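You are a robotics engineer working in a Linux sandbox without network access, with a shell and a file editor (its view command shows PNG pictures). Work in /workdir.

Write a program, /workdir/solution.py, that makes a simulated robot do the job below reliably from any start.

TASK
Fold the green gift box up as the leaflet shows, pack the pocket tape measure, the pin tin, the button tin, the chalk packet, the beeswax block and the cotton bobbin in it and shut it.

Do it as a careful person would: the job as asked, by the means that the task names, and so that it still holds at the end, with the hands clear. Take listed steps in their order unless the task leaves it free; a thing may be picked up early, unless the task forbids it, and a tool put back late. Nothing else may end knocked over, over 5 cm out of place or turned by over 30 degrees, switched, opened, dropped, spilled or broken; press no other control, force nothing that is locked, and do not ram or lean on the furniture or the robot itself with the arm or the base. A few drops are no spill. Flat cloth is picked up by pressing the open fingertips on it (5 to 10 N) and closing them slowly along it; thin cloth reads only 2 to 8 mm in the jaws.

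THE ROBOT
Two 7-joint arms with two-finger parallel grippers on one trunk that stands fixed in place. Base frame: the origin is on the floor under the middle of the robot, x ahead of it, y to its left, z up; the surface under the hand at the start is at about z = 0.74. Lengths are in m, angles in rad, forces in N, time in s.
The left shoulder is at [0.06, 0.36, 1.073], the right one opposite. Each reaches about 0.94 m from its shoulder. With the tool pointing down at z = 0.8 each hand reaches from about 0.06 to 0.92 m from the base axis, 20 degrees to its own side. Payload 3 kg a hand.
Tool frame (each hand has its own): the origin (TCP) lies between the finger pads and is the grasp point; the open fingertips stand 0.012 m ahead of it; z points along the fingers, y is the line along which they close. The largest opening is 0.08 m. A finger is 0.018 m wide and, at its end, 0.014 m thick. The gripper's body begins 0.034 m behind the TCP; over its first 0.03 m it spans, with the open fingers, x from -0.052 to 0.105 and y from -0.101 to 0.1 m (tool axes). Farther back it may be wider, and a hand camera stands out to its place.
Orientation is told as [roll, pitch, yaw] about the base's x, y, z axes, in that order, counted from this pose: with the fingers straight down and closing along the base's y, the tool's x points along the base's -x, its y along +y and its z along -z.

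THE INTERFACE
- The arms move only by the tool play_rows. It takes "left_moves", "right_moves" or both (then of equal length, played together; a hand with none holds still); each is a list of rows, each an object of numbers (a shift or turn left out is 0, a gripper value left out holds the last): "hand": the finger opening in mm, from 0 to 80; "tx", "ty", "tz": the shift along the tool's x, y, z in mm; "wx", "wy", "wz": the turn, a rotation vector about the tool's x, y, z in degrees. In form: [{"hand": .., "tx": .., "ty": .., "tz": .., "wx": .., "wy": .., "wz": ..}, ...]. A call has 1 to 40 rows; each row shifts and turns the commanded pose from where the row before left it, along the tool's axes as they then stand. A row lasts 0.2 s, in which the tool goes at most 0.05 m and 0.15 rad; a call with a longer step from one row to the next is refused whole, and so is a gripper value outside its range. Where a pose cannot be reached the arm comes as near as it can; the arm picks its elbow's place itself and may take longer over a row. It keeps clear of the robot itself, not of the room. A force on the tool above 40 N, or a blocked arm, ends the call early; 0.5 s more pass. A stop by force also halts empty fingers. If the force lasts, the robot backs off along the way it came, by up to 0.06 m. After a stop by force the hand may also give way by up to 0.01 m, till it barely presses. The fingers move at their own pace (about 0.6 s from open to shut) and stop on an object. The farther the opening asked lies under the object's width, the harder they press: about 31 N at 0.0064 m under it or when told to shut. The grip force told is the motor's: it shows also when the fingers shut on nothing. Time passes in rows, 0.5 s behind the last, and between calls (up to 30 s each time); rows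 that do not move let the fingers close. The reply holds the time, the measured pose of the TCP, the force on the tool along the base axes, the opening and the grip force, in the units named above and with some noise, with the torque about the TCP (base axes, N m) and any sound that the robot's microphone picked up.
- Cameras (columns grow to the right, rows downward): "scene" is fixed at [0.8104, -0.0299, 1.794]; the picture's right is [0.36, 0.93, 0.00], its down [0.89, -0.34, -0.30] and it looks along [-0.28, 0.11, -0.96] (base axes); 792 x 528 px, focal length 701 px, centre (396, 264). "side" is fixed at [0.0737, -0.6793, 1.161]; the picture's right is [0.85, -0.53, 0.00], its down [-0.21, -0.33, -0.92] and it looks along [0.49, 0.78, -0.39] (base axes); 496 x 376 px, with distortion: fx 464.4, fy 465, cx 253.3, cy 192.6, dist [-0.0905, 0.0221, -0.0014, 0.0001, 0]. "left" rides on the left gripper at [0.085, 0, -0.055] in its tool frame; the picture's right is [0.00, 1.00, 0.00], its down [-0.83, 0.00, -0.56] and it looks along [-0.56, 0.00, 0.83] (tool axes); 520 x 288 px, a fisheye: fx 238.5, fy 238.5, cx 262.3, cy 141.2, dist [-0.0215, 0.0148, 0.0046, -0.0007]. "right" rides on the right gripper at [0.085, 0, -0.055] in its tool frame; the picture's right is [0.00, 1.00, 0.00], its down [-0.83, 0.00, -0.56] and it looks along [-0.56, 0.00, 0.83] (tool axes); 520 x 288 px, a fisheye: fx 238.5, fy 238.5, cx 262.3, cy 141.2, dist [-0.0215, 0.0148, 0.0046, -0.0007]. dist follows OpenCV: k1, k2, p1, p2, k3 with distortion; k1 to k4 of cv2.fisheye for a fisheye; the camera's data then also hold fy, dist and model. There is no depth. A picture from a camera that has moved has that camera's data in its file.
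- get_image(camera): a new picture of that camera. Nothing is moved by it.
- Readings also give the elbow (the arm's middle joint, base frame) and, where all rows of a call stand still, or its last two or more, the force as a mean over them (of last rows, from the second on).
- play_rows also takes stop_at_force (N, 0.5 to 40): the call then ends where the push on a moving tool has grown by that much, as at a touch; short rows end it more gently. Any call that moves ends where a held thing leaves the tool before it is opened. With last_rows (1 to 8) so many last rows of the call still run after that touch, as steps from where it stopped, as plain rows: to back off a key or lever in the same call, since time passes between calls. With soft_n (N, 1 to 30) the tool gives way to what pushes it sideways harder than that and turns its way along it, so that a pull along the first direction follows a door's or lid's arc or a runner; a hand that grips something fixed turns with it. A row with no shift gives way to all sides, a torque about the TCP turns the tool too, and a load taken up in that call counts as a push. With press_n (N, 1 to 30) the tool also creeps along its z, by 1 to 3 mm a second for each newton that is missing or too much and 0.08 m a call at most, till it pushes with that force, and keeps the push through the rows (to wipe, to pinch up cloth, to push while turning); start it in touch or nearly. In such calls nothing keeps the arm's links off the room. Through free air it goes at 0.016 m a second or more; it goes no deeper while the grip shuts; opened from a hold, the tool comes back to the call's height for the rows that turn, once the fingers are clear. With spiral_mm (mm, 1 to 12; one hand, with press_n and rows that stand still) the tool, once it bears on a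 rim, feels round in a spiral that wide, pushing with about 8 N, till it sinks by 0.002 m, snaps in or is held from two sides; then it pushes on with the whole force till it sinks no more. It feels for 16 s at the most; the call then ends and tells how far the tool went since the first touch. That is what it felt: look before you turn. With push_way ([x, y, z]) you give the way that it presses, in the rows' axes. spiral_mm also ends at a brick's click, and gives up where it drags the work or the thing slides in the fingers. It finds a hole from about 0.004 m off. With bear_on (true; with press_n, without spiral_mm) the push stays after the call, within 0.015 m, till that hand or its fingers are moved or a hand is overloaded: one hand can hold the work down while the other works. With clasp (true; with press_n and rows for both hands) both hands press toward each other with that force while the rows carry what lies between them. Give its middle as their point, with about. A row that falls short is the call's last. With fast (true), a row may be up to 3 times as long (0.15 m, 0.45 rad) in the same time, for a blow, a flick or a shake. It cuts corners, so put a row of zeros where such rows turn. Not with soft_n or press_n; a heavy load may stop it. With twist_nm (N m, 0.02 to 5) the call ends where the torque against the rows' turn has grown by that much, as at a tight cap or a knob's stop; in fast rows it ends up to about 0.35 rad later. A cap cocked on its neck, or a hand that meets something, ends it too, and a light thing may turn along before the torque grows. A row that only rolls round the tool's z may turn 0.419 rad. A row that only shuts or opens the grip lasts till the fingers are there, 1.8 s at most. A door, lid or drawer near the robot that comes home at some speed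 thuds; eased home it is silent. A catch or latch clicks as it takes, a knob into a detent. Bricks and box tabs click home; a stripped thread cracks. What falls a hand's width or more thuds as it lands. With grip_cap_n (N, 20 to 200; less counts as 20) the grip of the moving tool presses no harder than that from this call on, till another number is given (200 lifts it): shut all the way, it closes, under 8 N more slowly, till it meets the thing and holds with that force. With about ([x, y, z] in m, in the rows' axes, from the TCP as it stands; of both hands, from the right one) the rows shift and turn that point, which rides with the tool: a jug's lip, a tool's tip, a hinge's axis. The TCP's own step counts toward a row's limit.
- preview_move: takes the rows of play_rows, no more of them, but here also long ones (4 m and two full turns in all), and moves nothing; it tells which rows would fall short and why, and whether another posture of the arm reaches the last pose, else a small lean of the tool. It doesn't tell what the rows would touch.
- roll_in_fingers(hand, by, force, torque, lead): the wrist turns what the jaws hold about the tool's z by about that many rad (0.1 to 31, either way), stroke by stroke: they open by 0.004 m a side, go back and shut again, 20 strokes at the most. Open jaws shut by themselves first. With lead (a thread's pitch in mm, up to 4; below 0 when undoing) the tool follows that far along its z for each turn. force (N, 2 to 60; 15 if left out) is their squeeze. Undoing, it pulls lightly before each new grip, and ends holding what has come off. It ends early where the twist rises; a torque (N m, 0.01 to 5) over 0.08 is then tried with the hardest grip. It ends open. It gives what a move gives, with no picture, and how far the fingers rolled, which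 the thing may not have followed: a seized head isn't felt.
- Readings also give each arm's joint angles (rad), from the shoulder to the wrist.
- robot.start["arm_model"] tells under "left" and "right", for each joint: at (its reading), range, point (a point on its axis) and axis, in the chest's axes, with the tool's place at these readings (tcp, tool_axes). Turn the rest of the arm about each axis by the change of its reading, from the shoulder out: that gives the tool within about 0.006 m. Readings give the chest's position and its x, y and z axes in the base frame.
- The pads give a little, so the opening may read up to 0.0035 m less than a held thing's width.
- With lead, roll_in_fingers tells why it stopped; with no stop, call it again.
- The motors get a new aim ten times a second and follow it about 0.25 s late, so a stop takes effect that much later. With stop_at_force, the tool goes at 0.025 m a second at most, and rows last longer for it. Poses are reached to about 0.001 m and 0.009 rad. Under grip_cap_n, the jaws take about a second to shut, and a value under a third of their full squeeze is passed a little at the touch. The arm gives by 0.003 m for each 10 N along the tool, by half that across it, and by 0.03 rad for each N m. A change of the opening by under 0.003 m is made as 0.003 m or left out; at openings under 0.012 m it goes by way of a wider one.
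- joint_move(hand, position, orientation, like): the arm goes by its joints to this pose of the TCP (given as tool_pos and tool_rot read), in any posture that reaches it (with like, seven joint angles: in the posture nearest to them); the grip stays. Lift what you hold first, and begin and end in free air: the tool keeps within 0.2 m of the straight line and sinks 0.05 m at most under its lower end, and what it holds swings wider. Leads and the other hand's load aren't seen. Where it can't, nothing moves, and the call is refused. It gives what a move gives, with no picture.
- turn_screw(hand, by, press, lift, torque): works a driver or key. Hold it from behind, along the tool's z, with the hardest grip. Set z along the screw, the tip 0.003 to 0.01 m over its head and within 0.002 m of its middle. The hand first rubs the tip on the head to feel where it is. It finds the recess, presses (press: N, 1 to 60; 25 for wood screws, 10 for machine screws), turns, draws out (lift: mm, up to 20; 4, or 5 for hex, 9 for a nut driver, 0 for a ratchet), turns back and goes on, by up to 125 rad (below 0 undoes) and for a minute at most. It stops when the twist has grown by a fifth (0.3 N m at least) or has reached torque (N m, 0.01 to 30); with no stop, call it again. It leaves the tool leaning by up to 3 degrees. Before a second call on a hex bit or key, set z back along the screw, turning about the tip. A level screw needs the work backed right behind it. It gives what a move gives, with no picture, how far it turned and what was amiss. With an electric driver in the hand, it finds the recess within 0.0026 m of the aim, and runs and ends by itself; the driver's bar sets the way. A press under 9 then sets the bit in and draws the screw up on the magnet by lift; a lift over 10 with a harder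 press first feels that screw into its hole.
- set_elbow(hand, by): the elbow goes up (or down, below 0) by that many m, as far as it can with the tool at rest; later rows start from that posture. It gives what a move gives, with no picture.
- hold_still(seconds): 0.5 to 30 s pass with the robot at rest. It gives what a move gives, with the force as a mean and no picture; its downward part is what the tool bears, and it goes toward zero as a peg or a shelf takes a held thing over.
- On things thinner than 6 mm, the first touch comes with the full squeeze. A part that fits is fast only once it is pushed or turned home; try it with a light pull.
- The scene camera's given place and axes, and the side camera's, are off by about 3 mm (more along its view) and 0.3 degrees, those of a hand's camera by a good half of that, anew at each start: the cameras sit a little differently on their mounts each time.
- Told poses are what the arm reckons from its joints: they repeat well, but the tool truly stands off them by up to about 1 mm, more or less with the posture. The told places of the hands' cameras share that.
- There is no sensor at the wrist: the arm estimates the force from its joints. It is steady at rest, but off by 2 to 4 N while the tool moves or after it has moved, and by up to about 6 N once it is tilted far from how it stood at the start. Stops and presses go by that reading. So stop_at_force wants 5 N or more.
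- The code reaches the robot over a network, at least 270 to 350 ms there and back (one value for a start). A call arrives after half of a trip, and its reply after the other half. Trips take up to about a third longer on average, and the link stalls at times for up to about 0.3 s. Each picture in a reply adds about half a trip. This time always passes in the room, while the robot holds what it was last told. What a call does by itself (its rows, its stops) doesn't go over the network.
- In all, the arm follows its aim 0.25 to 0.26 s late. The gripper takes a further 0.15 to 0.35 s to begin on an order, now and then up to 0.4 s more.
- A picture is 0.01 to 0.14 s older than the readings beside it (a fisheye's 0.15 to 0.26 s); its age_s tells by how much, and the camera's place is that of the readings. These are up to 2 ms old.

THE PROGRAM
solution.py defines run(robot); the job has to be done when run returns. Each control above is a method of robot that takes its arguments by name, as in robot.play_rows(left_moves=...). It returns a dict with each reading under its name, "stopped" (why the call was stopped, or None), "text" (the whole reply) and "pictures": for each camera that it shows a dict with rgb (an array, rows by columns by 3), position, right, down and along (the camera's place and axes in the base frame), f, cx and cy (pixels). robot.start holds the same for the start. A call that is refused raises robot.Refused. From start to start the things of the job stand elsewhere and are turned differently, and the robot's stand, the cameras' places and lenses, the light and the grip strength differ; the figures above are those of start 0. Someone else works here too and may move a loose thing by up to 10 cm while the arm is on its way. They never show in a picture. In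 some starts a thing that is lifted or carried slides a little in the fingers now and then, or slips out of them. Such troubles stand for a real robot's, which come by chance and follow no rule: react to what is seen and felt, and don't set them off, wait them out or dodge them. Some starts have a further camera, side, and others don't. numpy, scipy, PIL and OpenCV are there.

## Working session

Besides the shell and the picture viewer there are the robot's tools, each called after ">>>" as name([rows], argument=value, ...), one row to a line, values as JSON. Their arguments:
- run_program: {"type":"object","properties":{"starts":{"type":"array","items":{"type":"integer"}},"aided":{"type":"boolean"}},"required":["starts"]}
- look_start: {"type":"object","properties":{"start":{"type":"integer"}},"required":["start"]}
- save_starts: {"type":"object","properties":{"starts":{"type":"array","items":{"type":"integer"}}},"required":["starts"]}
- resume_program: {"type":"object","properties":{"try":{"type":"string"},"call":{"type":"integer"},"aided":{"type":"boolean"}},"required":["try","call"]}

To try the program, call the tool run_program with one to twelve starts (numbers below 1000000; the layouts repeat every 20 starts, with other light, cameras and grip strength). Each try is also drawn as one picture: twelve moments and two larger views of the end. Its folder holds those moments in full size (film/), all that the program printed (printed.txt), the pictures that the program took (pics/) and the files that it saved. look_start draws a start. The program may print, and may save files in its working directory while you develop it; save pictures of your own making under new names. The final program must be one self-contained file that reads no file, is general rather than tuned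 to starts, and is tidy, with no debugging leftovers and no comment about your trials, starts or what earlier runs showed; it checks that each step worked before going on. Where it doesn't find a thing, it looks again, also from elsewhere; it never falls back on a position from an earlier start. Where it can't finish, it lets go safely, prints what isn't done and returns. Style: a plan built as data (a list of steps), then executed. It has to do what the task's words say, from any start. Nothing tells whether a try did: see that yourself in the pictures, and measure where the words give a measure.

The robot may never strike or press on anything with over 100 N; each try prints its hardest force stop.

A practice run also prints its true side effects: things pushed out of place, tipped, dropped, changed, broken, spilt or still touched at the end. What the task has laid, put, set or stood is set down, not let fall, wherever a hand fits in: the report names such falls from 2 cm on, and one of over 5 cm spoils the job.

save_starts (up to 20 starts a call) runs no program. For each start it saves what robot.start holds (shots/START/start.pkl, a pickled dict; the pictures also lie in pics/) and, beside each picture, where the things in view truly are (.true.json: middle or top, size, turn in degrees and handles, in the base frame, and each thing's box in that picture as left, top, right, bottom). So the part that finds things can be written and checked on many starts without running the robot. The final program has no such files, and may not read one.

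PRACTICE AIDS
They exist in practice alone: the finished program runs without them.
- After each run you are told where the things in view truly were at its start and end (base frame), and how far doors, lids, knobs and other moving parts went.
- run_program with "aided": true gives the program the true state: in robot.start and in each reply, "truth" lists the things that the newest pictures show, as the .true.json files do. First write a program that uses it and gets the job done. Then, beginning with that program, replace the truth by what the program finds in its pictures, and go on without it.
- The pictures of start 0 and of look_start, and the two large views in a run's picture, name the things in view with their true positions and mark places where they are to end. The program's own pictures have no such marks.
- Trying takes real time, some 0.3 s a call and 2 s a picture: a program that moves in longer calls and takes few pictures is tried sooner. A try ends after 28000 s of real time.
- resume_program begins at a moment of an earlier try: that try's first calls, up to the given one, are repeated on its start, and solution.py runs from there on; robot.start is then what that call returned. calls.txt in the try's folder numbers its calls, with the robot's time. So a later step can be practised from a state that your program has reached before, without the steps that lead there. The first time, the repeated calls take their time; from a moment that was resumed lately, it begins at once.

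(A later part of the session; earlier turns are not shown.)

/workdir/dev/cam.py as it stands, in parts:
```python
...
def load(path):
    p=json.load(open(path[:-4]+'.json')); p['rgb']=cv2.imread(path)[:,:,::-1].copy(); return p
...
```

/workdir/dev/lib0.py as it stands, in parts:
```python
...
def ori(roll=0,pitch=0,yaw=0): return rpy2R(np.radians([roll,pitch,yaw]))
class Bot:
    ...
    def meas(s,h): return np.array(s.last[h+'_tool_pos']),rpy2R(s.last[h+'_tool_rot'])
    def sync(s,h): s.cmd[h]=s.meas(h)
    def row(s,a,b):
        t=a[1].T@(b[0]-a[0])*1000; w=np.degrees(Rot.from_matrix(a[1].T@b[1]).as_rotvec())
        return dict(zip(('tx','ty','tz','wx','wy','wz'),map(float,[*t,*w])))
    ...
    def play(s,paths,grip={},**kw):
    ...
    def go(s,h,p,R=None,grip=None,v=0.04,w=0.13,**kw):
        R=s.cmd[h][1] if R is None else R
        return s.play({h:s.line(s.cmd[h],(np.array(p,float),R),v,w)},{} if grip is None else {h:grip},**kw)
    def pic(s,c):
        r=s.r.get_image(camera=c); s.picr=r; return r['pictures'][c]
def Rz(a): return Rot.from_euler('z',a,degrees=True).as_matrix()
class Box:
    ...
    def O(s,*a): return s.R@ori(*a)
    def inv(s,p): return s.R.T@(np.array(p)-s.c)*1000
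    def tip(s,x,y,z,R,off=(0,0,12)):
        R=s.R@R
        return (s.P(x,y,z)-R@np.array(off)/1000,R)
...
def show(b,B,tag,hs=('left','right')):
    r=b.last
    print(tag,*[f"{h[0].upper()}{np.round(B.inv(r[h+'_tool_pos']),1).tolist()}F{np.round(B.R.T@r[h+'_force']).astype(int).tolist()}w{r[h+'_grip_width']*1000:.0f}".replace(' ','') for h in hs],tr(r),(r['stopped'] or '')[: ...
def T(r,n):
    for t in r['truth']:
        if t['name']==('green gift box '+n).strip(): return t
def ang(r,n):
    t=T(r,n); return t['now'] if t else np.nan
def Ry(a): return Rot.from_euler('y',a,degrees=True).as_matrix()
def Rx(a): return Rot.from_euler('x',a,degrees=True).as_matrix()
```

View /workdir/tmp/a.jpg

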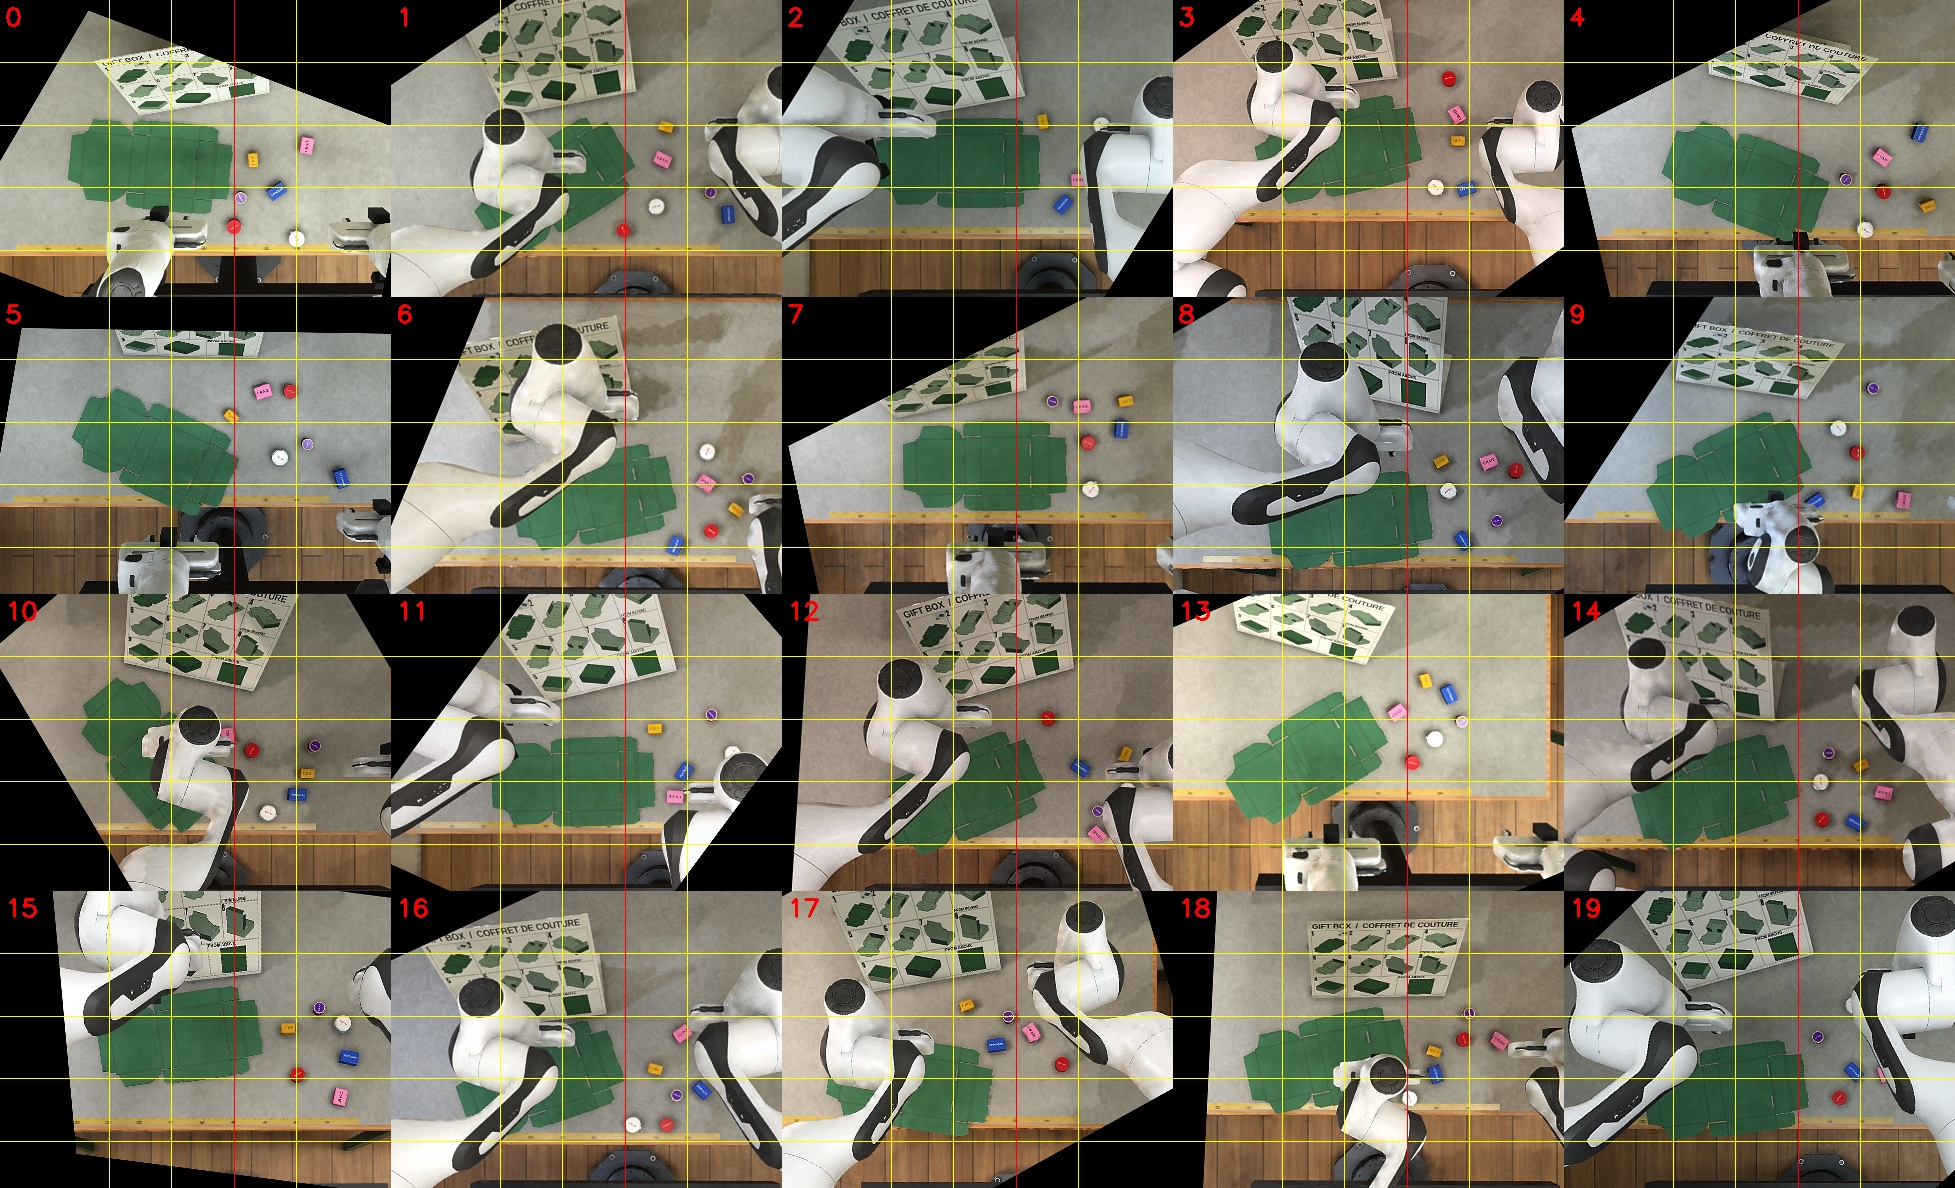

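```bash
cd /workdir; cat > dev/e9.py <<'E'
def run(robot):
    b=Bot(robot); h='left'
    RL=ori(0,0,-90)   # tool y -> +X
    def pose(d,z,w,roll):
        return B.tip(-91.5+d,0,z,Ry(roll)@RL,(0,w/2+14,12))
    def log():
        r=b.last; f=B.R.T@r[h+'_force']; p,R=b.meas(h)
        c=B.inv(p+R@np.array([0,r[h+'_grip_width']*500+14,12])/1000)
        ro=np.degrees(np.arcsin(-(B.R.T@R)[2,1]))
        return f"[r{ro:.1f} a{ang(r,'left side'):.1f} z{c[2]:.1f} w{r[h+'_grip_width']*1000:.1f} g{r[h+'_grasp_force']:.0f} N{f[2]:.0f}{' STOP' if r['stopped'] else ''}]"
    for d,z,g,rolls in ((41,-3,9,(0,1,2,3,4,5,6,8,10)),(18,-6,11,(1,2,3,4,6,9,12,16,20,25,30))):
        t=T(b.last,''); B=Box(t['centre'],t['yaw']); a0=ang(b.last,'left side')
        w=min(80,d+43); 
        b.go(h,*pose(d,30,w,-1),grip=w); b.go(h,*pose(d,6,w,0))
        b.go(h,*pose(d,z,w,0),v=0.001); o=[log()]; w0=w
        for c in range(int(w)-6,30,-3):
            b.play({h:[b.cmd[h]]*2},{h:c}); o.append(log())
            if b.last[h+'_grasp_force']>g: break
        w=b.last[h+'_grip_width']*1000; dd=d-(w0-w)/2
        for ro in rolls:
            b.go(h,*pose(dd,z,w,ro),w=0.02); o.append(log())
            if b.last['stopped']: break
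        print(*o)
        if not b.last['stopped']:
            for ro in (max(0,ro-15),):
                b.go(h,*pose(dd,z,w,ro),w=0.04); print('back',log())
            b.play({h:[b.cmd[h]]*2},{h:w+4}); print('open',log())
        b.go(h,b.cmd[h][0]+[0,0,0.04]); show(b,B,'rest',[h])
E
cat dev/lib0.py dev/e9.py > solution.py
```

```text
(no output)
```

>>> resume_program(try="012_start2", call=14, aided=true)

```text
start 2: the program ran to its end; ended at 98 s after 43 calls; force stops 0; side effects: none; picture: runs/015_start2/film.png
truly, at the start (base frame, m): green gift box middle [0.576, 0.108, 0.741], turned 1.0 degrees; pocket tape measure middle [0.693, -0.276, 0.749], turned 45.0 degrees; green gift box inside top [0.576, 0.11, 0.743], turned 1.0 degrees; pin tin middle [0.445, -0.156, 0.748], turned 139.0 degrees; button tin middle [0.591, -0.237, 0.749], turned -126.0 degrees; chalk packet middle [0.522, -0.208, 0.748], turned -87.0 degrees; beeswax block middle [0.703, -0.094, 0.749], turned -169.0 degrees; cotton bobbin middle [0.497, -0.316, 0.749], turned -149.0 degrees; green gift box back wall middle [0.575, 0.215, 0.741], turned to -0.0 degrees (shut 90.0, open 0.0); green gift box right side middle [0.693, 0.109, 0.741], turned to 0.0 degrees (shut 90.0, open 0.0); green gift box right back ear middle [0.692, 0.216, 0.741], turned to 0.0 degrees (shut 90.0, open 0.0); green gift box left side middle [0.46, 0.107, 0.741], turned to 0.0 degrees (shut 90.0, open 0.0); green gift box left back ear middle [0.459, 0.213, 0.741], turned to 0.0 degrees (shut 90.0, open 0.0); leaflet middle [0.844, 0.187, 0.873], turned -79.0 degrees; green gift box front wall middle [0.578, 0.001, 0.741], turned to -0.0 degrees (shut 90.0, open 0.0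); green gift box lid middle [0.574, 0.316, 0.741], turned to 0.0 degrees (shut 90.0, open 0.0)
truly, at the end (base frame, m): green gift box middle [0.594, 0.107, 0.741], turned 2.0 degrees; pocket tape measure middle [0.693, -0.276, 0.749], turned 45.0 degrees; green gift box inside top [0.594, 0.109, 0.743], turned 2.0 degrees; pin tin middle [0.445, -0.156, 0.748], turned 139.0 degrees; button tin middle [0.591, -0.237, 0.749], turned -126.0 degrees; chalk packet middle [0.522, -0.208, 0.748], turned -87.0 degrees; beeswax block middle [0.703, -0.094, 0.749], turned -169.0 degrees; cotton bobbin middle [0.497, -0.316, 0.749], turned -149.0 degrees; green gift box left side middle [0.478, 0.104, 0.748], turned to 16.1 degrees (shut 90.0, open 0.0); green gift box left back ear middle [0.476, 0.21, 0.748], turned to 0.0 degrees (shut 90.0, open 0.0); green gift box left front ear middle [0.482, -0.004, 0.748], turned to 0.0 degrees (shut 90.0, open 0.0); green gift box back wall middle [0.591, 0.214, 0.742], turned to 0.0 degrees (shut 90.0, open 0.0); green gift box front wall middle [0.597, 0.0, 0.742], turned to 0.0 degrees (shut 90.0, open 0.0); green gift box wall top middle [0.598, -0.028, 0.742], turned to -0.0 degrees (shut 90.0, open 0.0); green gift box inner wall middle [0.599, -0.056, 0.742], turned to -0.0 degrees (shut 90.0, open 0.0); green gift box left lid wing middle [0.482, 0.315, 0.742], turned to 0.1 degrees (shut 90.0, open 0.0)
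truly, parts that move: green gift box back wall turns from 90 (shut) to 0 (open) degrees: -0 at the start, -0 to 0.1 on the way, 0 at the end; green gift box right side turns from 90 (shut) to 0 (open) degrees: 0 at the start, 0 to 0 on the way, 0 at the end; green gift box right back ear turns from 90 (shut) to 0 (open) degrees: 0 at the start, 0 to 0 on the way, 0 at the end; green gift box left side turns from 90 (shut) to 0 (open) degrees: 0 at the start, 0 to 38.7 on the way, 16.1 at the end; green gift box left back ear turns from 90 (shut) to 0 (open) degrees: 0 at the start, 0 to 0 on the way, 0 at the end; green gift box front wall turns from 90 (shut) to 0 (open) degrees: -0 at the start, -0 to 0.1 on the way, 0 at the end; green gift box lid turns from 90 (shut) to 0 (open) degrees: 0 at the start, 0 to 0 on the way, 0 at the end; green gift box left front ear turns from 90 (shut) to 0 (open) degrees: 0 at the start, 0 to 0 on the way, 0 at the end
[r-1.0 a7.0 z3.2 w79.3 g0 N12] [r-0.9 a7.2 z3.0 w74.8 g2 N12] [r-0.7 a8.0 z3.1 w72.5 g4 N12] [r-0.8 a7.9 z3.1 w71.1 g8 N12] [r-0.5 a8.3 z3.1 w66.8 g5 N13] [r-0.6 a8.2 z3.1 w65.8 g12 N15] [r-0.6 a8.2 z3.1 w65.8 g12 N15] [r0.3 a9.6 z3.0 w65.5 g10 N14] [r1.2 a10.0 z2.8 w61.9 g0 N11] [r2.1 a10.8 z2.5 w61.9 g0 N10] [r3.1 a11.3 z2.4 w61.9 g0 N10] [r4.0 a11.8 z2.3 w61.9 g0 N11] [r5.2 a12.8 z2.4 w61.8 g0 N11] [r7.1 a12.5 z2.2 w61.9 g0 N10] [r9.3 a9.3 z2.0 w61.3 g0 N13]
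back [r-0.2 a-0.0 z3.5 w61.8 g0 N14]
open [r-0.1 a6.3 z3.6 w70.1 g0 N0]
rest L[-104.7,-0.3,48.9]F[0,-1,1]w70 box[586, 107, 742]y1t0 LS=6 
[r-1.3 a6.3 z3.1 w60.1 g0 N20] [r-1.4 a6.3 z3.2 w55.0 g0 N19] [r-1.3 a7.3 z3.2 w53.2 g4 N19] [r-1.2 a7.7 z3.1 w52.6 g11 N18] [r-1.2 a5.7 z3.5 w46.5 g4 N18] [r-1.0 a5.8 z3.3 w46.4 g9 N19] [r-1.1 a5.8 z3.4 w45.1 g15 N19] [r-0.1 a6.7 z3.3 w45.1 g14 N19] [r0.8 a7.7 z3.3 w45.0 g14 N19] [r1.7 a8.6 z3.1 w45.0 g14 N18] [r2.7 a9.6 z3.0 w45.0 g14 N17] [r4.7 a11.7 z2.6 w44.9 g14 N16] [r7.8 a14.9 z2.1 w44.7 g14 N18] [r10.6 a17.9 z1.9 w44.5 g13 N18] [r14.5 a22.3 z1.5 w44.2 g12 N16] [r18.8 a27.2 z1.5 w43.8 g11 N17] [r23.4 a32.6 z1.7 w43.3 g9 N19] [r28.8 a38.7 z1.7 w42.8 g8 N22]
back [r13.8 a21.2 z1.7 w43.9 g12 N18]
open [r13.4 a16.1 z3.0 w49.0 g0 N4]
rest L[-114.9,-0.4,54.0]F[0,0,0]w49 box[594, 107, 741]y2t0 LS=16
```

```bash
cd /workdir; cat > dev/e10.py <<'E'
def run(robot):
    b=Bot(robot); h='left'
    RL=ori(0,0,-90)   # tool y -> +X
    def pose(d,z,w,roll):
        return B.tip(-91.5+d,0,z,Ry(roll)@RL,(0,w/2+14,12))
    def log():
        r=b.last; f=B.R.T@r[h+'_force']; p,R=b.meas(h)
        c=B.inv(p+R@np.array([0,r[h+'_grip_width']*500+14,12])/1000)
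        ro=np.degrees(np.arcsin(-(B.R.T@R)[2,1]))
        return f"[r{ro:.0f} a{ang(r,'left side'):.1f} w{r[h+'_grip_width']*1000:.1f} g{r[h+'_grasp_force']:.0f} N{f[2]:.0f}{' STOP' if r['stopped'] else ''}]"
    t=T(b.last,''); B=Box(t['centre'],t['yaw']); a0=ang(b.last,'left side')
    d=41; z=-6; w=80
    b.go(h,*pose(d,30,w,-1),grip=w); b.go(h,*pose(d,6,w,0))
    b.go(h,*pose(d,z,w,0),v=0.001); o=[log()]; c=w-3; ro=0
    while c>20:
        if b.last[h+'_grasp_force']<9 or ro>=35:
            c-=3; b.play({h:[b.cmd[h]]*2},{h:c}); w1=b.last[h+'_grip_width']*1000; d-=(w-w1)/2; w=w1
        else:
            ro=min(35,ro+3.5); b.go(h,*pose(d,z,w,ro),w=0.03)
        o.append(log())
        if b.last['stopped'] or b.last[h+'_grasp_force']>22 or ang(b.last,'left side')>107: break
    print(*o); b.pic('side')
    for c in range(int(c)+6,80,6):
        b.play({h:[b.cmd[h]]*2},{h:c}); print(log(),end='')
        if b.last[h+'_grasp_force']<1: break
    b.go(h,b.cmd[h][0]+b.cmd[h][1]@[0,0,-0.01]); show(b,B,'rest',[h])
    b.play({h:[b.cmd[h]]*2},{h:80})
    b.go(h,b.cmd[h][0]+b.cmd[h][1]@[0,0,-0.07]); show(b,B,'rest',[h])
    b.last=robot.hold_still(seconds=20); show(b,B,'rest',[h])
E
cat dev/lib0.py dev/e10.py > solution.py; tail -2 runs/015_start2/calls.txt
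```

```text
56 96.5 s play_rows
57 97.7 s play_rows
```

>>> resume_program(try="015_start2", call=57, aided=true)

```text
start 2: the program ran to its end; ended at 177 s after 36 calls; force stops 0; side effects: none; picture: runs/016_start2/film.png
truly, at the start (base frame, m): green gift box middle [0.576, 0.108, 0.741], turned 1.0 degrees; pocket tape measure middle [0.693, -0.276, 0.749], turned 45.0 degrees; green gift box inside top [0.576, 0.11, 0.743], turned 1.0 degrees; pin tin middle [0.445, -0.156, 0.748], turned 139.0 degrees; button tin middle [0.591, -0.237, 0.749], turned -126.0 degrees; chalk packet middle [0.522, -0.208, 0.748], turned -87.0 degrees; beeswax block middle [0.703, -0.094, 0.749], turned -169.0 degrees; cotton bobbin middle [0.497, -0.316, 0.749], turned -149.0 degrees; green gift box back wall middle [0.575, 0.215, 0.741], turned to -0.0 degrees (shut 90.0, open 0.0); green gift box right side middle [0.693, 0.109, 0.741], turned to 0.0 degrees (shut 90.0, open 0.0); green gift box right back ear middle [0.692, 0.216, 0.741], turned to 0.0 degrees (shut 90.0, open 0.0); green gift box left side middle [0.46, 0.107, 0.741], turned to 0.0 degrees (shut 90.0, open 0.0); green gift box left back ear middle [0.459, 0.213, 0.741], turned to 0.0 degrees (shut 90.0, open 0.0); leaflet middle [0.844, 0.187, 0.873], turned -79.0 degrees; green gift box front wall middle [0.578, 0.001, 0.741], turned to -0.0 degrees (shut 90.0, open 0.0); green gift box lid middle [0.574, 0.316, 0.741], turned to 0.0 degrees (shut 90.0, open 0.0)
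truly, at the end (base frame, m): green gift box middle [0.619, 0.112, 0.742], turned 7.0 degrees; pocket tape measure middle [0.693, -0.276, 0.749], turned 45.0 degrees; green gift box inside top [0.619, 0.114, 0.743], turned 7.0 degrees; pin tin middle [0.445, -0.156, 0.748], turned 139.0 degrees; button tin middle [0.591, -0.237, 0.749], turned -126.0 degrees; chalk packet middle [0.522, -0.208, 0.748], turned -87.0 degrees; beeswax block middle [0.703, -0.094, 0.749], turned -169.0 degrees; cotton bobbin middle [0.497, -0.316, 0.749], turned -149.0 degrees; green gift box left side middle [0.505, 0.099, 0.751], turned to 21.5 degrees (shut 90.0, open 0.0); green gift box left back ear middle [0.493, 0.204, 0.751], turned to 0.0 degrees (shut 90.0, open 0.0); green gift box left front ear middle [0.518, -0.008, 0.751], turned to 0.0 degrees (shut 90.0, open 0.0); green gift box back wall middle [0.607, 0.218, 0.742], turned to -0.0 degrees (shut 90.0, open 0.0); green gift box front wall middle [0.631, 0.006, 0.742], turned to 0.0 degrees (shut 90.0, open 0.0); green gift box wall top middle [0.635, -0.022, 0.742], turned to -0.0 degrees (shut 90.0, open 0.0); green gift box inner wall middle [0.638, -0.05, 0.742], turned to -0.0 degrees (shut 90.0, open 0.0); green gift box right side middle [0.735, 0.125, 0.742], turned to 0.1 degrees (shut 90.0, open 0.0)
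truly, parts that move: green gift box back wall turns from 90 (shut) to 0 (open) degrees: -0 at the start, -0 to 0.1 on the way, -0 at the end; green gift box right side turns from 90 (shut) to 0 (open) degrees: 0 at the start, 0 to 0.1 on the way, 0.1 at the end; green gift box right back ear turns from 90 (shut) to 0 (open) degrees: 0 at the start, 0 to 0 on the way, 0 at the end; green gift box left side turns from 90 (shut) to 0 (open) degrees: 0 at the start, 0 to 46.4 on the way, 21.5 at the end; green gift box left back ear turns from 90 (shut) to 0 (open) degrees: 0 at the start, 0 to 0 on the way, 0 at the end; green gift box front wall turns from 90 (shut) to 0 (open) degrees: -0 at the start, -0 to 0.1 on the way, 0 at the end; green gift box lid turns from 90 (shut) to 0 (open) degrees: 0 at the start, 0 to 0 on the way, 0 at the end; green gift box left front ear turns from 90 (shut) to 0 (open) degrees: 0 at the start, 0 to 0 on the way, 0 at the end
[r-1 a16.1 w79.3 g0 N16] [r-1 a16.0 w75.5 g4 N16] [r-1 a16.4 w74.0 g10 N17] [r2 a21.8 w73.3 g8 N18] [r2 a22.1 w72.1 g12 N17] [r6 a27.7 w71.2 g9 N14] [r9 a34.0 w70.1 g6 N14] [r9 a34.5 w68.8 g11 N16] [r12 a40.2 w67.3 g7 N14] [r13 a40.6 w65.8 g11 N15] [r16 a46.4 w64.3 g5 N18] [r16 a40.0 w60.3 g3 N14] [r16 a40.3 w59.5 g10 N16] [r20 a45.7 w58.3 g6 N17] [r20 a35.4 w53.9 g2 N14] [r20 a35.9 w53.4 g10 N17] [r24 a40.6 w52.5 g8 N20] [r24 a40.5 w51.2 g11 N19] [r27 a44.6 w50.3 g8 N20] [r27 a21.5 w43.0 g0 N15] [r27 a21.5 w39.4 g0 N11] [r27 a21.5 w39.4 g0 N11] [r28 a21.5 w35.1 g0 N8] [r28 a21.5 w31.9 g0 N9] [r28 a21.5 w28.8 g0 N7] [r28 a21.5 w25.6 g0 N5] [r28 a21.5 w22.6 g0 N5] [r28 a21.5 w19.5 g0 N4]
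[r28 a21.5 w25.6 g0 N8]rest L[-88.9,0.1,32.4]F[-1,1,1]w27 box[608, 112, 742]y5t0 LS=22 
rest L[-56.1,-0.2,94.6]F[0,0,0]w80 box[619, 112, 742]y7t0 LS=22 
rest L[-56.2,-0.3,94.9]F[1,0,1]w80 box[619, 112, 742]y7t0 LS=22
```

```bash
cd /workdir; cat > dev/kin.py <<'E'
import numpy as np,pickle
from scipy.spatial.transform import Rotation as Rot
def rod(a,t):
    K=np.array([[0,-a[2],a[1]],[a[2],0,-a[0]],[-a[1],a[0],0]]); return np.eye(3)+np.sin(t)*K+(1-np.cos(t))*K@K
class Arm:
    def __init__(s,start,h):
        m=start['arm_model'][h]; c=np.array(start['chest position'])
        s.at=np.array(m['at']); s.rng=np.array(m['range']); s.pt=np.array(m['point'])+c; s.ax=np.array(m['axis']); s.ax/=np.linalg.norm(s.ax,axis=1)[:,None]
        s.tcp=np.array(m['tcp'])+c; s.R=np.array(m['tool_axes']).T
    def fk(s,q):
        R=np.eye(3); t=np.zeros(3); P=[];A=[]
        for i in range(7):
            P.append(R@s.pt[i]+t); A.append(R@s.ax[i])
            Ri=rod(s.ax[i],q[i]-s.at[i]); t=t+R@(s.pt[i]-Ri@s.pt[i]); R=R@Ri
        return R@s.tcp+t,R@s.R,np.array(P),np.array(A)
    def ik(s,q,p,R,it=30):
        q=q.copy()
        for _ in range(it):
            p0,R0,P,A=s.fk(q); e=np.r_[p-p0,Rot.from_matrix(R@R0.T).as_rotvec()*0.3]
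            if np.linalg.norm(e)<1e-4: break
            J=np.vstack([np.cross(A,p0-P).T,A.T*0.3])
            free=np.ones(7)
            for k in range(3):
                Jf=J*free; dq=Jf.T@np.linalg.solve(Jf@Jf.T+1e-4*np.eye(6),e)
                bad=(q+dq<s.rng[:,0])|(q+dq>s.rng[:,1])
                if not (bad&(free>0)).any(): break
                free[bad]=0
            q=np.clip(q+dq*min(1,0.3/max(1e-9,abs(dq).max())),s.rng[:,0],s.rng[:,1])
        return q,np.linalg.norm(e)
    def follow(s,q,p,R,n=12):
        p0,R0,_,_=s.fk(q); rv=Rot.from_matrix(R0.T@R).as_rotvec()
        for k in range(1,n+1): q,e=s.ik(q,p0+(p-p0)*k/n,R0@Rot.from_rotvec(rv*k/n).as_matrix())
        return q,e
    def caps(s,q):
        p,R,P,A=s.fk(q); x,y,z=R.T
        return {'upper':(P[0],P[3],.065),'fore':(P[3],P[4],.06),'w6':(P[4]-A[5]*.06,P[4]+A[5]*.06,.05),'w7':(p-z*.25,p-z*.12,.048),
                'hand':(p-z*.07-y*.075,p-z*.07+y*.075,.035),'cam':(p-z*.065,p-z*.065+x*.09,.025),'fing':(p,p-z*.04,.02)}
def segd(a,b,c,d):
    t=np.linspace(0,1,15)[:,None]; X=a+(b-a)*t; v=d-c; u=np.clip((X-c)@v/(v@v+1e-12),0,1)[:,None]
    return np.linalg.norm(X-c-v*u,axis=1).min()
def gap(c1,c2):
    return min((segd(a[0],a[1],b[0],b[1])-a[2]-b[2],k,l) for k,a in c1.items() for l,b in c2.items())
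E
cat > tmp/k1.py <<'E'
import sys; sys.path.insert(0,'dev')
from kin import *
exec(open('dev/lib0.py').read())
np.set_printoptions(precision=2,suppress=True)
st=pickle.load(open('shots/2/start.pkl','rb')); L=Arm(st,'left'); Rr=Arm(st,'right')
def reach(A,p,Rs):
    q=A.at.copy()
    for R in Rs: q,e=A.follow(q,p,R)
    return q,e
B=Box([0.576,0.108],1)
# earlier conflict
ql,_=reach(L,B.tip(-98,20,12,ori())[0],[ori()]); RH=ori(20,0,0)@Rz(-170); qr,e=reach(Rr,B.tip(70,-10,0,RH)[0],[ori(0,0,90),RH])
print(ql,qr,e,gap(L.caps(ql),Rr.caps(qr)))
for bx in (0.40,0.48,0.56):
  B=Box([bx,0.15],0)
  for name,A,sg in(('L',L,-1),('R',Rr,1)):
    for lean in (0,25,50):
        R=Ry(-lean)@ori(0,0,180); q,e=reach(A,B.tip(-145,0,0,R)[0],[ori(0,0,90*sg),ori(0,0,179*sg),R]); print(bx,name,'near',lean,q,round(e,3),A.fk(q)[2][3])
    R=Ry(50)@ori(0,0,0); q,e=reach(A,B.tip(145,0,0,R)[0],[R]); print(bx,name,'far',lean,q,round(e,3),A.fk(q)[2][3])
E
python tmp/k1.py
```

```text
[ 0.39  0.46  0.09  2.43 -0.16  0.26  0.63] [ 0.06  1.18  0.7   1.45 -0.59  0.57 -2.14] 5.182713706288659e-06 (np.float64(0.04218202897668638), 'w7', 'w6')
0.4 L near 0 [ 0.87  0.35 -0.32  2.85 -1.23 -0.11 -1.34] 0.0 [0.2  0.24 1.34]
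0.4 L near 25 [ 2.15  0.83 -0.95  3.04 -0.39 -0.57 -1.38] 0.0 [-0.03  0.1   1.25]
0.4 L near 50 [ 2.75  1.21 -0.86  3.03 -0.2  -0.36 -0.86] 0.0 [-0.21  0.18  1.13]
0.4 L far 50 [0.21 1.   0.14 1.42 0.14 1.57 0.27] 0.0 [0.36 0.29 1.18]
0.4 R near 0 [ 0.52  0.74  0.62  2.13 -0.86  0.54 -1.35] 0.0 [ 0.27 -0.19  1.26]
0.4 R near 25 [ 0.88  0.64  0.37  2.14 -1.3   0.64 -0.81] 0.0 [ 0.2  -0.15  1.28]
0.4 R near 50 [ 1.16  0.69  0.26  2.1  -1.53  1.   -0.47] 0.0 [ 0.14 -0.11  1.27]
0.4 R far 50 [0.54 1.38 0.29 0.7  0.25 1.68 0.66] 0.047 [ 0.33 -0.17  1.06]
0.48 L near 0 [ 0.23  0.37  0.19  2.73 -1.    0.08 -1.73] 0.0 [0.24 0.3  1.34]
0.48 L near 25 [ 0.58  0.34  0.04  2.66 -2.27  0.34 -0.28] 0.0 [0.21 0.26 1.34]
0.48 L near 50 [ 0.77  0.39  0.13  2.79 -2.25  0.93 -0.01] 0.0 [0.19 0.22 1.33]
0.48 L far 50 [0.22 1.37 0.13 0.69 0.11 1.92 0.29] 0.0 [0.38 0.28 1.05]
0.48 R near 0 [ 0.44  0.8   0.61  2.01 -0.81  0.59 -1.53] 0.0 [ 0.29 -0.2   1.25]
0.48 R near 25 [ 0.8   0.68  0.31  2.05 -1.3   0.59 -0.95] 0.0 [ 0.22 -0.16  1.27]
0.48 R near 50 [ 1.08  0.71  0.18  2.05 -1.61  0.91 -0.53] 0.0 [ 0.17 -0.12  1.26]
0.48 R far 50 [0.58 1.39 0.06 0.5  0.44 1.71 0.58] 0.113 [ 0.33 -0.18  1.05]
0.56 L near 0 [-0.01  0.46  0.37  2.56 -0.84  0.22 -1.98] 0.0 [0.27 0.33 1.32]
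0.56 L near 25 [ 0.43  0.43  0.04  2.48 -2.23  0.26 -0.47] 0.0 [0.25 0.27 1.33]
0.56 L near 50 [ 0.57  0.43  0.11  2.64 -2.4   0.85 -0.11] 0.0 [0.23 0.24 1.32]
0.56 L far 50 [0.17 1.36 0.21 0.55 0.02 1.86 0.29] 0.08 [0.38 0.29 1.06]
0.56 R near 0 [ 0.38  0.87  0.6   1.85 -0.77  0.67 -1.7 ] 0.0 [ 0.31 -0.21  1.22]
0.56 R near 25 [ 0.72  0.75  0.28  1.93 -1.26  0.55 -1.11] 0.0 [ 0.25 -0.16  1.25]
0.56 R near 50 [ 1.01  0.76  0.11  1.94 -1.67  0.81 -0.6 ] 0.0 [ 0.2  -0.12  1.25]
0.56 R far 50 [0.48 1.29 0.19 0.58 0.26 1.68 0.58] 0.172 [ 0.34 -0.19  1.08]
```

```bash
cd /workdir; cat > dev/e11.py <<'E'
def run(robot):
    b=Bot(robot)
    t=T(b.last,''); B=Box(t['centre'],t['yaw'])
    b.go('left',B.P(-50,0,200),B.O(0,0,-90))
    RH=Rx(-20)@ori(0,0,0)
    b.go('left',*B.tip(50,60,100,RH,(0,14,12)),grip=0)
    b.go('left',*B.tip(50,60,8,RH,(0,14,12)))
    b.go('left',*B.tip(50,60,-8,RH,(0,14,12)),v=0.001); show(b,B,'hold',['left'])
    h='right'
    def pose(t,rr=42):
        lam=np.interp(t,[60,105],[45,0]); a=np.radians(t)
        return B.tip(-91.5-rr*np.cos(a)-1.5*np.sin(a),-40,1.5+rr*np.sin(a)-1.5*np.cos(a),Ry(-lam)@ori(0,0,180),(9,0,12))
    b.go(h,B.P(-150,-250,250),B.O(0,0,90),grip=0)
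    b.go(h,B.P(-200,-100,150),B.O(0,0,179))
    p,R=pose(21); b.go(h,p+B.R@[-0.03,0,0.05],R); b.go(h,p+B.R@[-0.02,0,0.0],R)
    f0=np.array(b.last[h+'_force']); show(b,B,'pre')
    def log(t):
        r=b.last; f=B.R.T@(r[h+'_force']-f0); a=ang(r,'left side'); ar=np.radians(a)
        return f"[t{t} a{a:.1f} Ft{-(f[0]*np.sin(ar)+f[2]*np.cos(ar)):.1f} Fr{-(f[0]*np.cos(ar)-f[2]*np.sin(ar)):.1f}{' STOP' if r['stopped'] else ''}{' SHORT' if 'short' in r['text'] else ''}]"
    b.go(h,*pose(21),v=0.003); print(log(21)); cur=21
    for t in (30,40,50,60,70,55,35,70,80,90,75,60,45,90,110,95,80,60,110,130,110,90,70,130,150,130,110,85):
        b.play({h:[pose(x) for x in np.linspace(cur,t,int(abs(t-cur)/3)+2)[1:]]+[pose(t)]*2}); cur=t
        print(log(t),end='')
        if b.last['stopped'] or 'short' in b.last['text']: print(b.last['text'][-300:]); break
    show(b,B,'\nend'); b.pic('side')
E
cat dev/lib0.py dev/e11.py > solution.py; tail -1 runs/016_start2/calls.txt
```

```text
93 176.7 s hold_still
```

>>> resume_program(try="016_start2", call=93, aided=true)

```text
start 2: the program ran to its end; ended at 280 s after 38 calls; force stops 0; side effects: gift box is still touched; picture: runs/017_start2/film.png
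truly, at the start (base frame, m): green gift box middle [0.576, 0.108, 0.741], turned 1.0 degrees; pocket tape measure middle [0.693, -0.276, 0.749], turned 45.0 degrees; green gift box inside top [0.576, 0.11, 0.743], turned 1.0 degrees; pin tin middle [0.445, -0.156, 0.748], turned 139.0 degrees; button tin middle [0.591, -0.237, 0.749], turned -126.0 degrees; chalk packet middle [0.522, -0.208, 0.748], turned -87.0 degrees; beeswax block middle [0.703, -0.094, 0.749], turned -169.0 degrees; cotton bobbin middle [0.497, -0.316, 0.749], turned -149.0 degrees; green gift box back wall middle [0.575, 0.215, 0.741], turned to -0.0 degrees (shut 90.0, open 0.0); green gift box right side middle [0.693, 0.109, 0.741], turned to 0.0 degrees (shut 90.0, open 0.0); green gift box right back ear middle [0.692, 0.216, 0.741], turned to 0.0 degrees (shut 90.0, open 0.0); green gift box left side middle [0.46, 0.107, 0.741], turned to 0.0 degrees (shut 90.0, open 0.0); green gift box left back ear middle [0.459, 0.213, 0.741], turned to 0.0 degrees (shut 90.0, open 0.0); leaflet middle [0.844, 0.187, 0.873], turned -79.0 degrees; green gift box front wall middle [0.578, 0.001, 0.741], turned to -0.0 degrees (shut 90.0, open 0.0); green gift box lid middle [0.574, 0.316, 0.741], turned to 0.0 degrees (shut 90.0, open 0.0)
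truly, at the end (base frame, m): green gift box middle [0.626, 0.11, 0.741], turned 9.0 degrees; pocket tape measure middle [0.693, -0.276, 0.749], turned 45.0 degrees; green gift box inside top [0.625, 0.112, 0.743], turned 9.0 degrees; pin tin middle [0.445, -0.156, 0.748], turned 139.0 degrees; button tin middle [0.591, -0.237, 0.749], turned -126.0 degrees; chalk packet middle [0.522, -0.208, 0.748], turned -87.0 degrees; beeswax block middle [0.703, -0.094, 0.749], turned -169.0 degrees; cotton bobbin middle [0.497, -0.316, 0.749], turned -149.0 degrees; green gift box left side middle [0.519, 0.094, 0.761], turned to 50.9 degrees (shut 90.0, open 0.0); green gift box back wall middle [0.609, 0.216, 0.741], turned to 0.0 degrees (shut 90.0, open 0.0); green gift box right side middle [0.741, 0.128, 0.742], turned to 0.0 degrees (shut 90.0, open 0.0); green gift box right back ear middle [0.724, 0.233, 0.742], turned to 0.4 degrees (shut 90.0, open 0.0); green gift box left front ear middle [0.536, -0.013, 0.761], turned to 0.0 degrees (shut 90.0, open 0.0); green gift box left back ear middle [0.503, 0.199, 0.761], turned to 0.0 degrees (shut 90.0, open 0.0); green gift box lid middle [0.594, 0.316, 0.742], turned to -0.0 degrees (shut 90.0, open 0.0); green gift box front wall middle [0.642, 0.004, 0.742], turned to 0.0 degrees (shut 90.0, open 0.0)
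truly, parts that move: green gift box back wall turns from 90 (shut) to 0 (open) degrees: -0 at the start, -0 to 0.1 on the way, 0 at the end; green gift box right side turns from 90 (shut) to 0 (open) degrees: 0 at the start, 0 to 0.1 on the way, 0 at the end; green gift box right back ear turns from 90 (shut) to 0 (open) degrees: 0 at the start, 0 to 0.5 on the way, 0.4 at the end; green gift box left side turns from 90 (shut) to 0 (open) degrees: 0 at the start, 0 to 90.2 on the way, 50.9 at the end; green gift box left back ear turns from 90 (shut) to 0 (open) degrees: 0 at the start, 0 to 0 on the way, 0 at the end; green gift box front wall turns from 90 (shut) to 0 (open) degrees: -0 at the start, -0 to -0 on the way, 0 at the end; green gift box lid turns from 90 (shut) to 0 (open) degrees: 0 at the start, 0 to 0 on the way, -0 at the end; green gift box left front ear turns from 90 (shut) to 0 (open) degrees: 0 at the start, 0 to 0 on the way, 0 at the end
hold L[50.1,50.3,17.0]F[-8,2,20]w0 box[620, 112, 741]y7t0 LS=22 
pre L[51.2,50.0,17.0]F[-6,0,19]w0 R[-165.4,-40.8,17.6]F[0,1,1]w0 box[621, 112, 741]y6t0 LS=22 
[t21 a23.8 Ft0.7 Fr0.9]
[t30 a31.2 Ft1.3 Fr-0.2][t40 a38.5 Ft2.8 Fr0.4][t50 a46.8 Ft3.9 Fr-0.3][t60 a53.5 Ft3.9 Fr0.4][t70 a61.5 Ft4.0 Fr0.4][t55 a48.8 Ft2.3 Fr-1.1][t35 a31.3 Ft-0.2 Fr-1.1][t70 a61.4 Ft3.4 Fr-0.5][t80 a70.5 Ft4.8 Fr-1.0][t90 a80.3 Ft4.9 Fr-1.2][t75 a66.4 Ft0.4 Fr-0.9][t60 a51.8 Ft0.4 Fr0.2][t45 a40.9 Ft0.4 Fr-0.2][t90 a79.4 Ft2.8 Fr-1.0][t110 a90.2 Ft2.6 Fr-0.9][t95 a76.5 Ft0.2 Fr-1.3][t80 a63.0 Ft0.6 Fr-1.2][t60 a48.3 Ft-0.4 Fr0.7][t110 a89.8 Ft2.2 Fr-1.9][t130 a89.8 Ft2.0 Fr-1.9][t110 a74.4 Ft1.5 Fr-2.3][t90 a50.9 Ft-0.5 Fr-0.9][t70 a50.9 Ft-0.5 Fr-0.6][t130 a50.9 Ft0.6 Fr-0.8][t150 a50.9 Ft0.4 Fr-1.6][t130 a50.9 Ft0.4 Fr-2.0][t110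 a50.9 Ft1.3 Fr-1.4][t85 a50.9 Ft-1.3 Fr-0.4]
end L[53.4,50.0,17.1]F[1,-2,16]w0 R[-132.3,-39.7,59.2]F[2,-1,2]w0 box[626, 110, 741]y9t0 LS=51
```

```bash
cd /workdir; cat > dev/e12.py <<'E'
def run(robot):
    b=Bot(robot); out=[]
    c=np.array([0.48,0.05,0.90])
    cases=[(ori(0,0,0),ori(0,0,0),(0,1,0)),
           (Rx(-28)@ori(0,0,0),Rx(28)@ori(0,0,0),(0,1,0)),
           (ori(0,0,-90),ori(0,0,90),(0,1,0)),
           (Rx(-28)@ori(0,0,-90),Rx(28)@ori(0,0,90),(0,1,0)),
           (Rx(-45)@ori(0,0,90),Rx(45)@ori(0,0,-90),(0,1,0)),
           (Rx(-25)@ori(0,0,0),Rx(25)@ori(0,0,170),(-.75,.66,0)),
           (Rx(-25)@ori(0,0,-170),Rx(25)@ori(0,0,0),(.75,.66,0)),
           (ori(0,0,-170),ori(0,0,0),(.8,.6,0)),
           (ori(0,0,0),ori(0,0,170),(-.8,.6,0))]
    for RL,RR,d in cases:
        d=np.array(d,float)
        b.go('left',c+[0,0.4,0.05]); b.go('right',c+[0,-0.15,0])
        b.go('left',c+[0,0.4,0.05],ori()); b.go('right',c+[0,-0.15,0],ori())
        b.go('right',c-d*0.05,RR,grip=0); b.go('left',c+d*0.1+[0,0.25,0],RL,grip=0)
        b.go('left',c+d*0.3)
        if not out: 
            rows=[b.row(b.cmd['left'],(c,RL))]; pv=robot.preview_move(left_moves=rows); print(pv.keys(),pv['text'])
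        for s in np.arange(0.25,-0.06,-0.05):
            r=b.go('left',c+d*s,v=0.01)
            if 'short' in r['text'] or r['stopped']: break
        print(np.round((np.array(r['left_tool_pos'])-r['right_tool_pos'])*1000),[l[:200] for l in r['text'].split('\n') if 'short' in l or 'stopped' in l])
        out.append((r['left_joint angles'],r['right_joint angles'])); b.sync('left'); b.sync('right')
        b.go('left',c+d*0.3)
    pickle.dump(out,open('near.pkl','wb'))
E
cat dev/lib0.py dev/e12.py > solution.py
```

```text
(no output)
```

>>> run_program(starts=[2], aided=true)

```text
start 2: the program ran to its end; ended at 274 s after 124 calls; force stops 6, the hardest at 55 N; side effects: none; picture: runs/018_start2/film.png
truly, at the start (base frame, m): green gift box middle [0.576, 0.108, 0.741], turned 1.0 degrees; pocket tape measure middle [0.693, -0.276, 0.749], turned 45.0 degrees; green gift box inside top [0.576, 0.11, 0.743], turned 1.0 degrees; pin tin middle [0.445, -0.156, 0.748], turned 139.0 degrees; button tin middle [0.591, -0.237, 0.749], turned -126.0 degrees; chalk packet middle [0.522, -0.208, 0.748], turned -87.0 degrees; beeswax block middle [0.703, -0.094, 0.749], turned -169.0 degrees; cotton bobbin middle [0.497, -0.316, 0.749], turned -149.0 degrees; green gift box back wall middle [0.575, 0.215, 0.741], turned to -0.0 degrees (shut 90.0, open 0.0); green gift box right side middle [0.693, 0.109, 0.741], turned to 0.0 degrees (shut 90.0, open 0.0); green gift box right back ear middle [0.692, 0.216, 0.741], turned to 0.0 degrees (shut 90.0, open 0.0); green gift box left side middle [0.46, 0.107, 0.741], turned to 0.0 degrees (shut 90.0, open 0.0); green gift box left back ear middle [0.459, 0.213, 0.741], turned to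 0.0 degrees (shut 90.0, open 0.0); leaflet middle [0.844, 0.187, 0.873], turned -79.0 degrees; green gift box front wall middle [0.578, 0.001, 0.741], turned to -0.0 degrees (shut 90.0, open 0.0); green gift box lid middle [0.574, 0.316, 0.741], turned to 0.0 degrees (shut 90.0, open 0.0)
truly, at the end (base frame, m): green gift box middle [0.576, 0.108, 0.741], turned 1.0 degrees; pocket tape measure middle [0.693, -0.276, 0.749], turned 45.0 degrees; green gift box inside top [0.576, 0.11, 0.743], turned 1.0 degrees; pin tin middle [0.445, -0.156, 0.748], turned 139.0 degrees; button tin middle [0.591, -0.237, 0.749], turned -126.0 degrees; chalk packet middle [0.522, -0.208, 0.748], turned -87.0 degrees; beeswax block middle [0.703, -0.094, 0.749], turned -169.0 degrees; cotton bobbin middle [0.497, -0.316, 0.749], turned -149.0 degrees; green gift box front wall middle [0.578, 0.001, 0.741], turned to -0.0 degrees (shut 90.0, open 0.0); green gift box wall top middle [0.578, -0.027, 0.741], turned to -0.0 degrees (shut 90.0, open 0.0); green gift box left front ear middle [0.461, 0.0, 0.741], turned to -0.0 degrees (shut 90.0, open 0.0); green gift box inner wall middle [0.578, -0.055, 0.741], turned to -0.0 degrees (shut 90.0, open 0.0); green gift box left side middle [0.46, 0.107, 0.741], turned to 0.0 degrees (shut 90.0, open 0.0); green gift box right front ear middle [0.694, 0.002, 0.741], turned to -0.0 degrees (shut 90.0, open 0.0); green gift box left back ear middle [0.459, 0.213, 0.741], turned to 0.0 degrees (shut 90.0, open 0.0); green gift box right side middle [0.693, 0.109, 0.741], turned to 0.0 degrees (shut 90.0, open 0.0)
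truly, parts that move: green gift box back wall turns from 90 (shut) to 0 (open) degrees: -0 at the start, -0 to -0 on the way, -0 at the end; green gift box right side turns from 90 (shut) to 0 (open) degrees: 0 at the start, 0 to 0 on the way, 0 at the end; green gift box right back ear turns from 90 (shut) to 0 (open) degrees: 0 at the start, 0 to 0 on the way, 0 at the end; green gift box left side turns from 90 (shut) to 0 (open) degrees: 0 at the start, 0 to 0 on the way, 0 at the end; green gift box left back ear turns from 90 (shut) to 0 (open) degrees: 0 at the start, 0 to 0 on the way, 0 at the end; green gift box front wall turns from 90 (shut) to 0 (open) degrees: -0 at the start, -0 to -0 on the way, -0 at the end; green gift box lid turns from 90 (shut) to 0 (open) degrees: 0 at the start, 0 to 0 on the way, 0 at the end; green gift box lid flap turns from 90 (shut) to 0 (open) degrees: 0 at the start, 0 to 0 on the way, 0 at the end
dict_keys(['stopped', 'text', 'left hand would fall short', 'truth', 'pictures']) left hand would fall short: row 1 (row 1: the arm would meet the other arm; short by 0.05 m and 0.0 rad; no clear posture reaches the last pose from here; it does with the tool turned by [-0.524, 0.0, 0.0] rad about the base axes)
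[ -2. 191.   0.] ['stopped in row 5 (right hand): the force on the tool passed its limit at 55 N (the readings are from after the stop) (hand on the other arm); the commanded pose is now the measured one']
[  0. 126.  -1.] ['stopped in row 5 (right hand): the force on the tool passed its limit at 43 N (the readings are from after the stop) (hand on the other arm); the commanded pose is now the measured one']
[  0. 105.   0.] ['left hand out of reach, approached as far as the arm can: row 1 (row 1: the arm would meet the other arm; short by 0.01 m and 0.0 rad)']
[ 1. 42. -1.] ['stopped in row 5 (right hand): the force on the tool passed its limit at 45 N (the readings are from after the stop) (hand on the other arm); the commanded pose is now the measured one']
[-0. 46.  1.] ['stopped in row 5 (right hand): the force on the tool passed its limit at 47 N (the readings are from after the stop) (hand on the other arm); the commanded pose is now the measured one']
[ 32. 137.   8.] ['stopped in row 5 (left hand): the force on the tool passed its limit at 40 N (the readings are from after the stop) (hand on the other arm); the commanded pose is now the measured one']
[100.   8.  -1.] ['left hand out of reach, approached as far as the arm can: row 1 (row 1: the arm would meet the other arm; short by 0.005 m and 0.0 rad)']
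[174. 130.  -0.] ['left hand out of reach, approached as far as the arm can: row 5 (row 5: the arm would meet the other arm; short by 0.008 m and 0.0 rad)']
[ -9. 150.  -3.] ['stopped in row 2 (left hand): the force on the tool passed its limit at 46 N (the readings are from after the stop) (hand on the other arm); the commanded pose is now the measured one']
```

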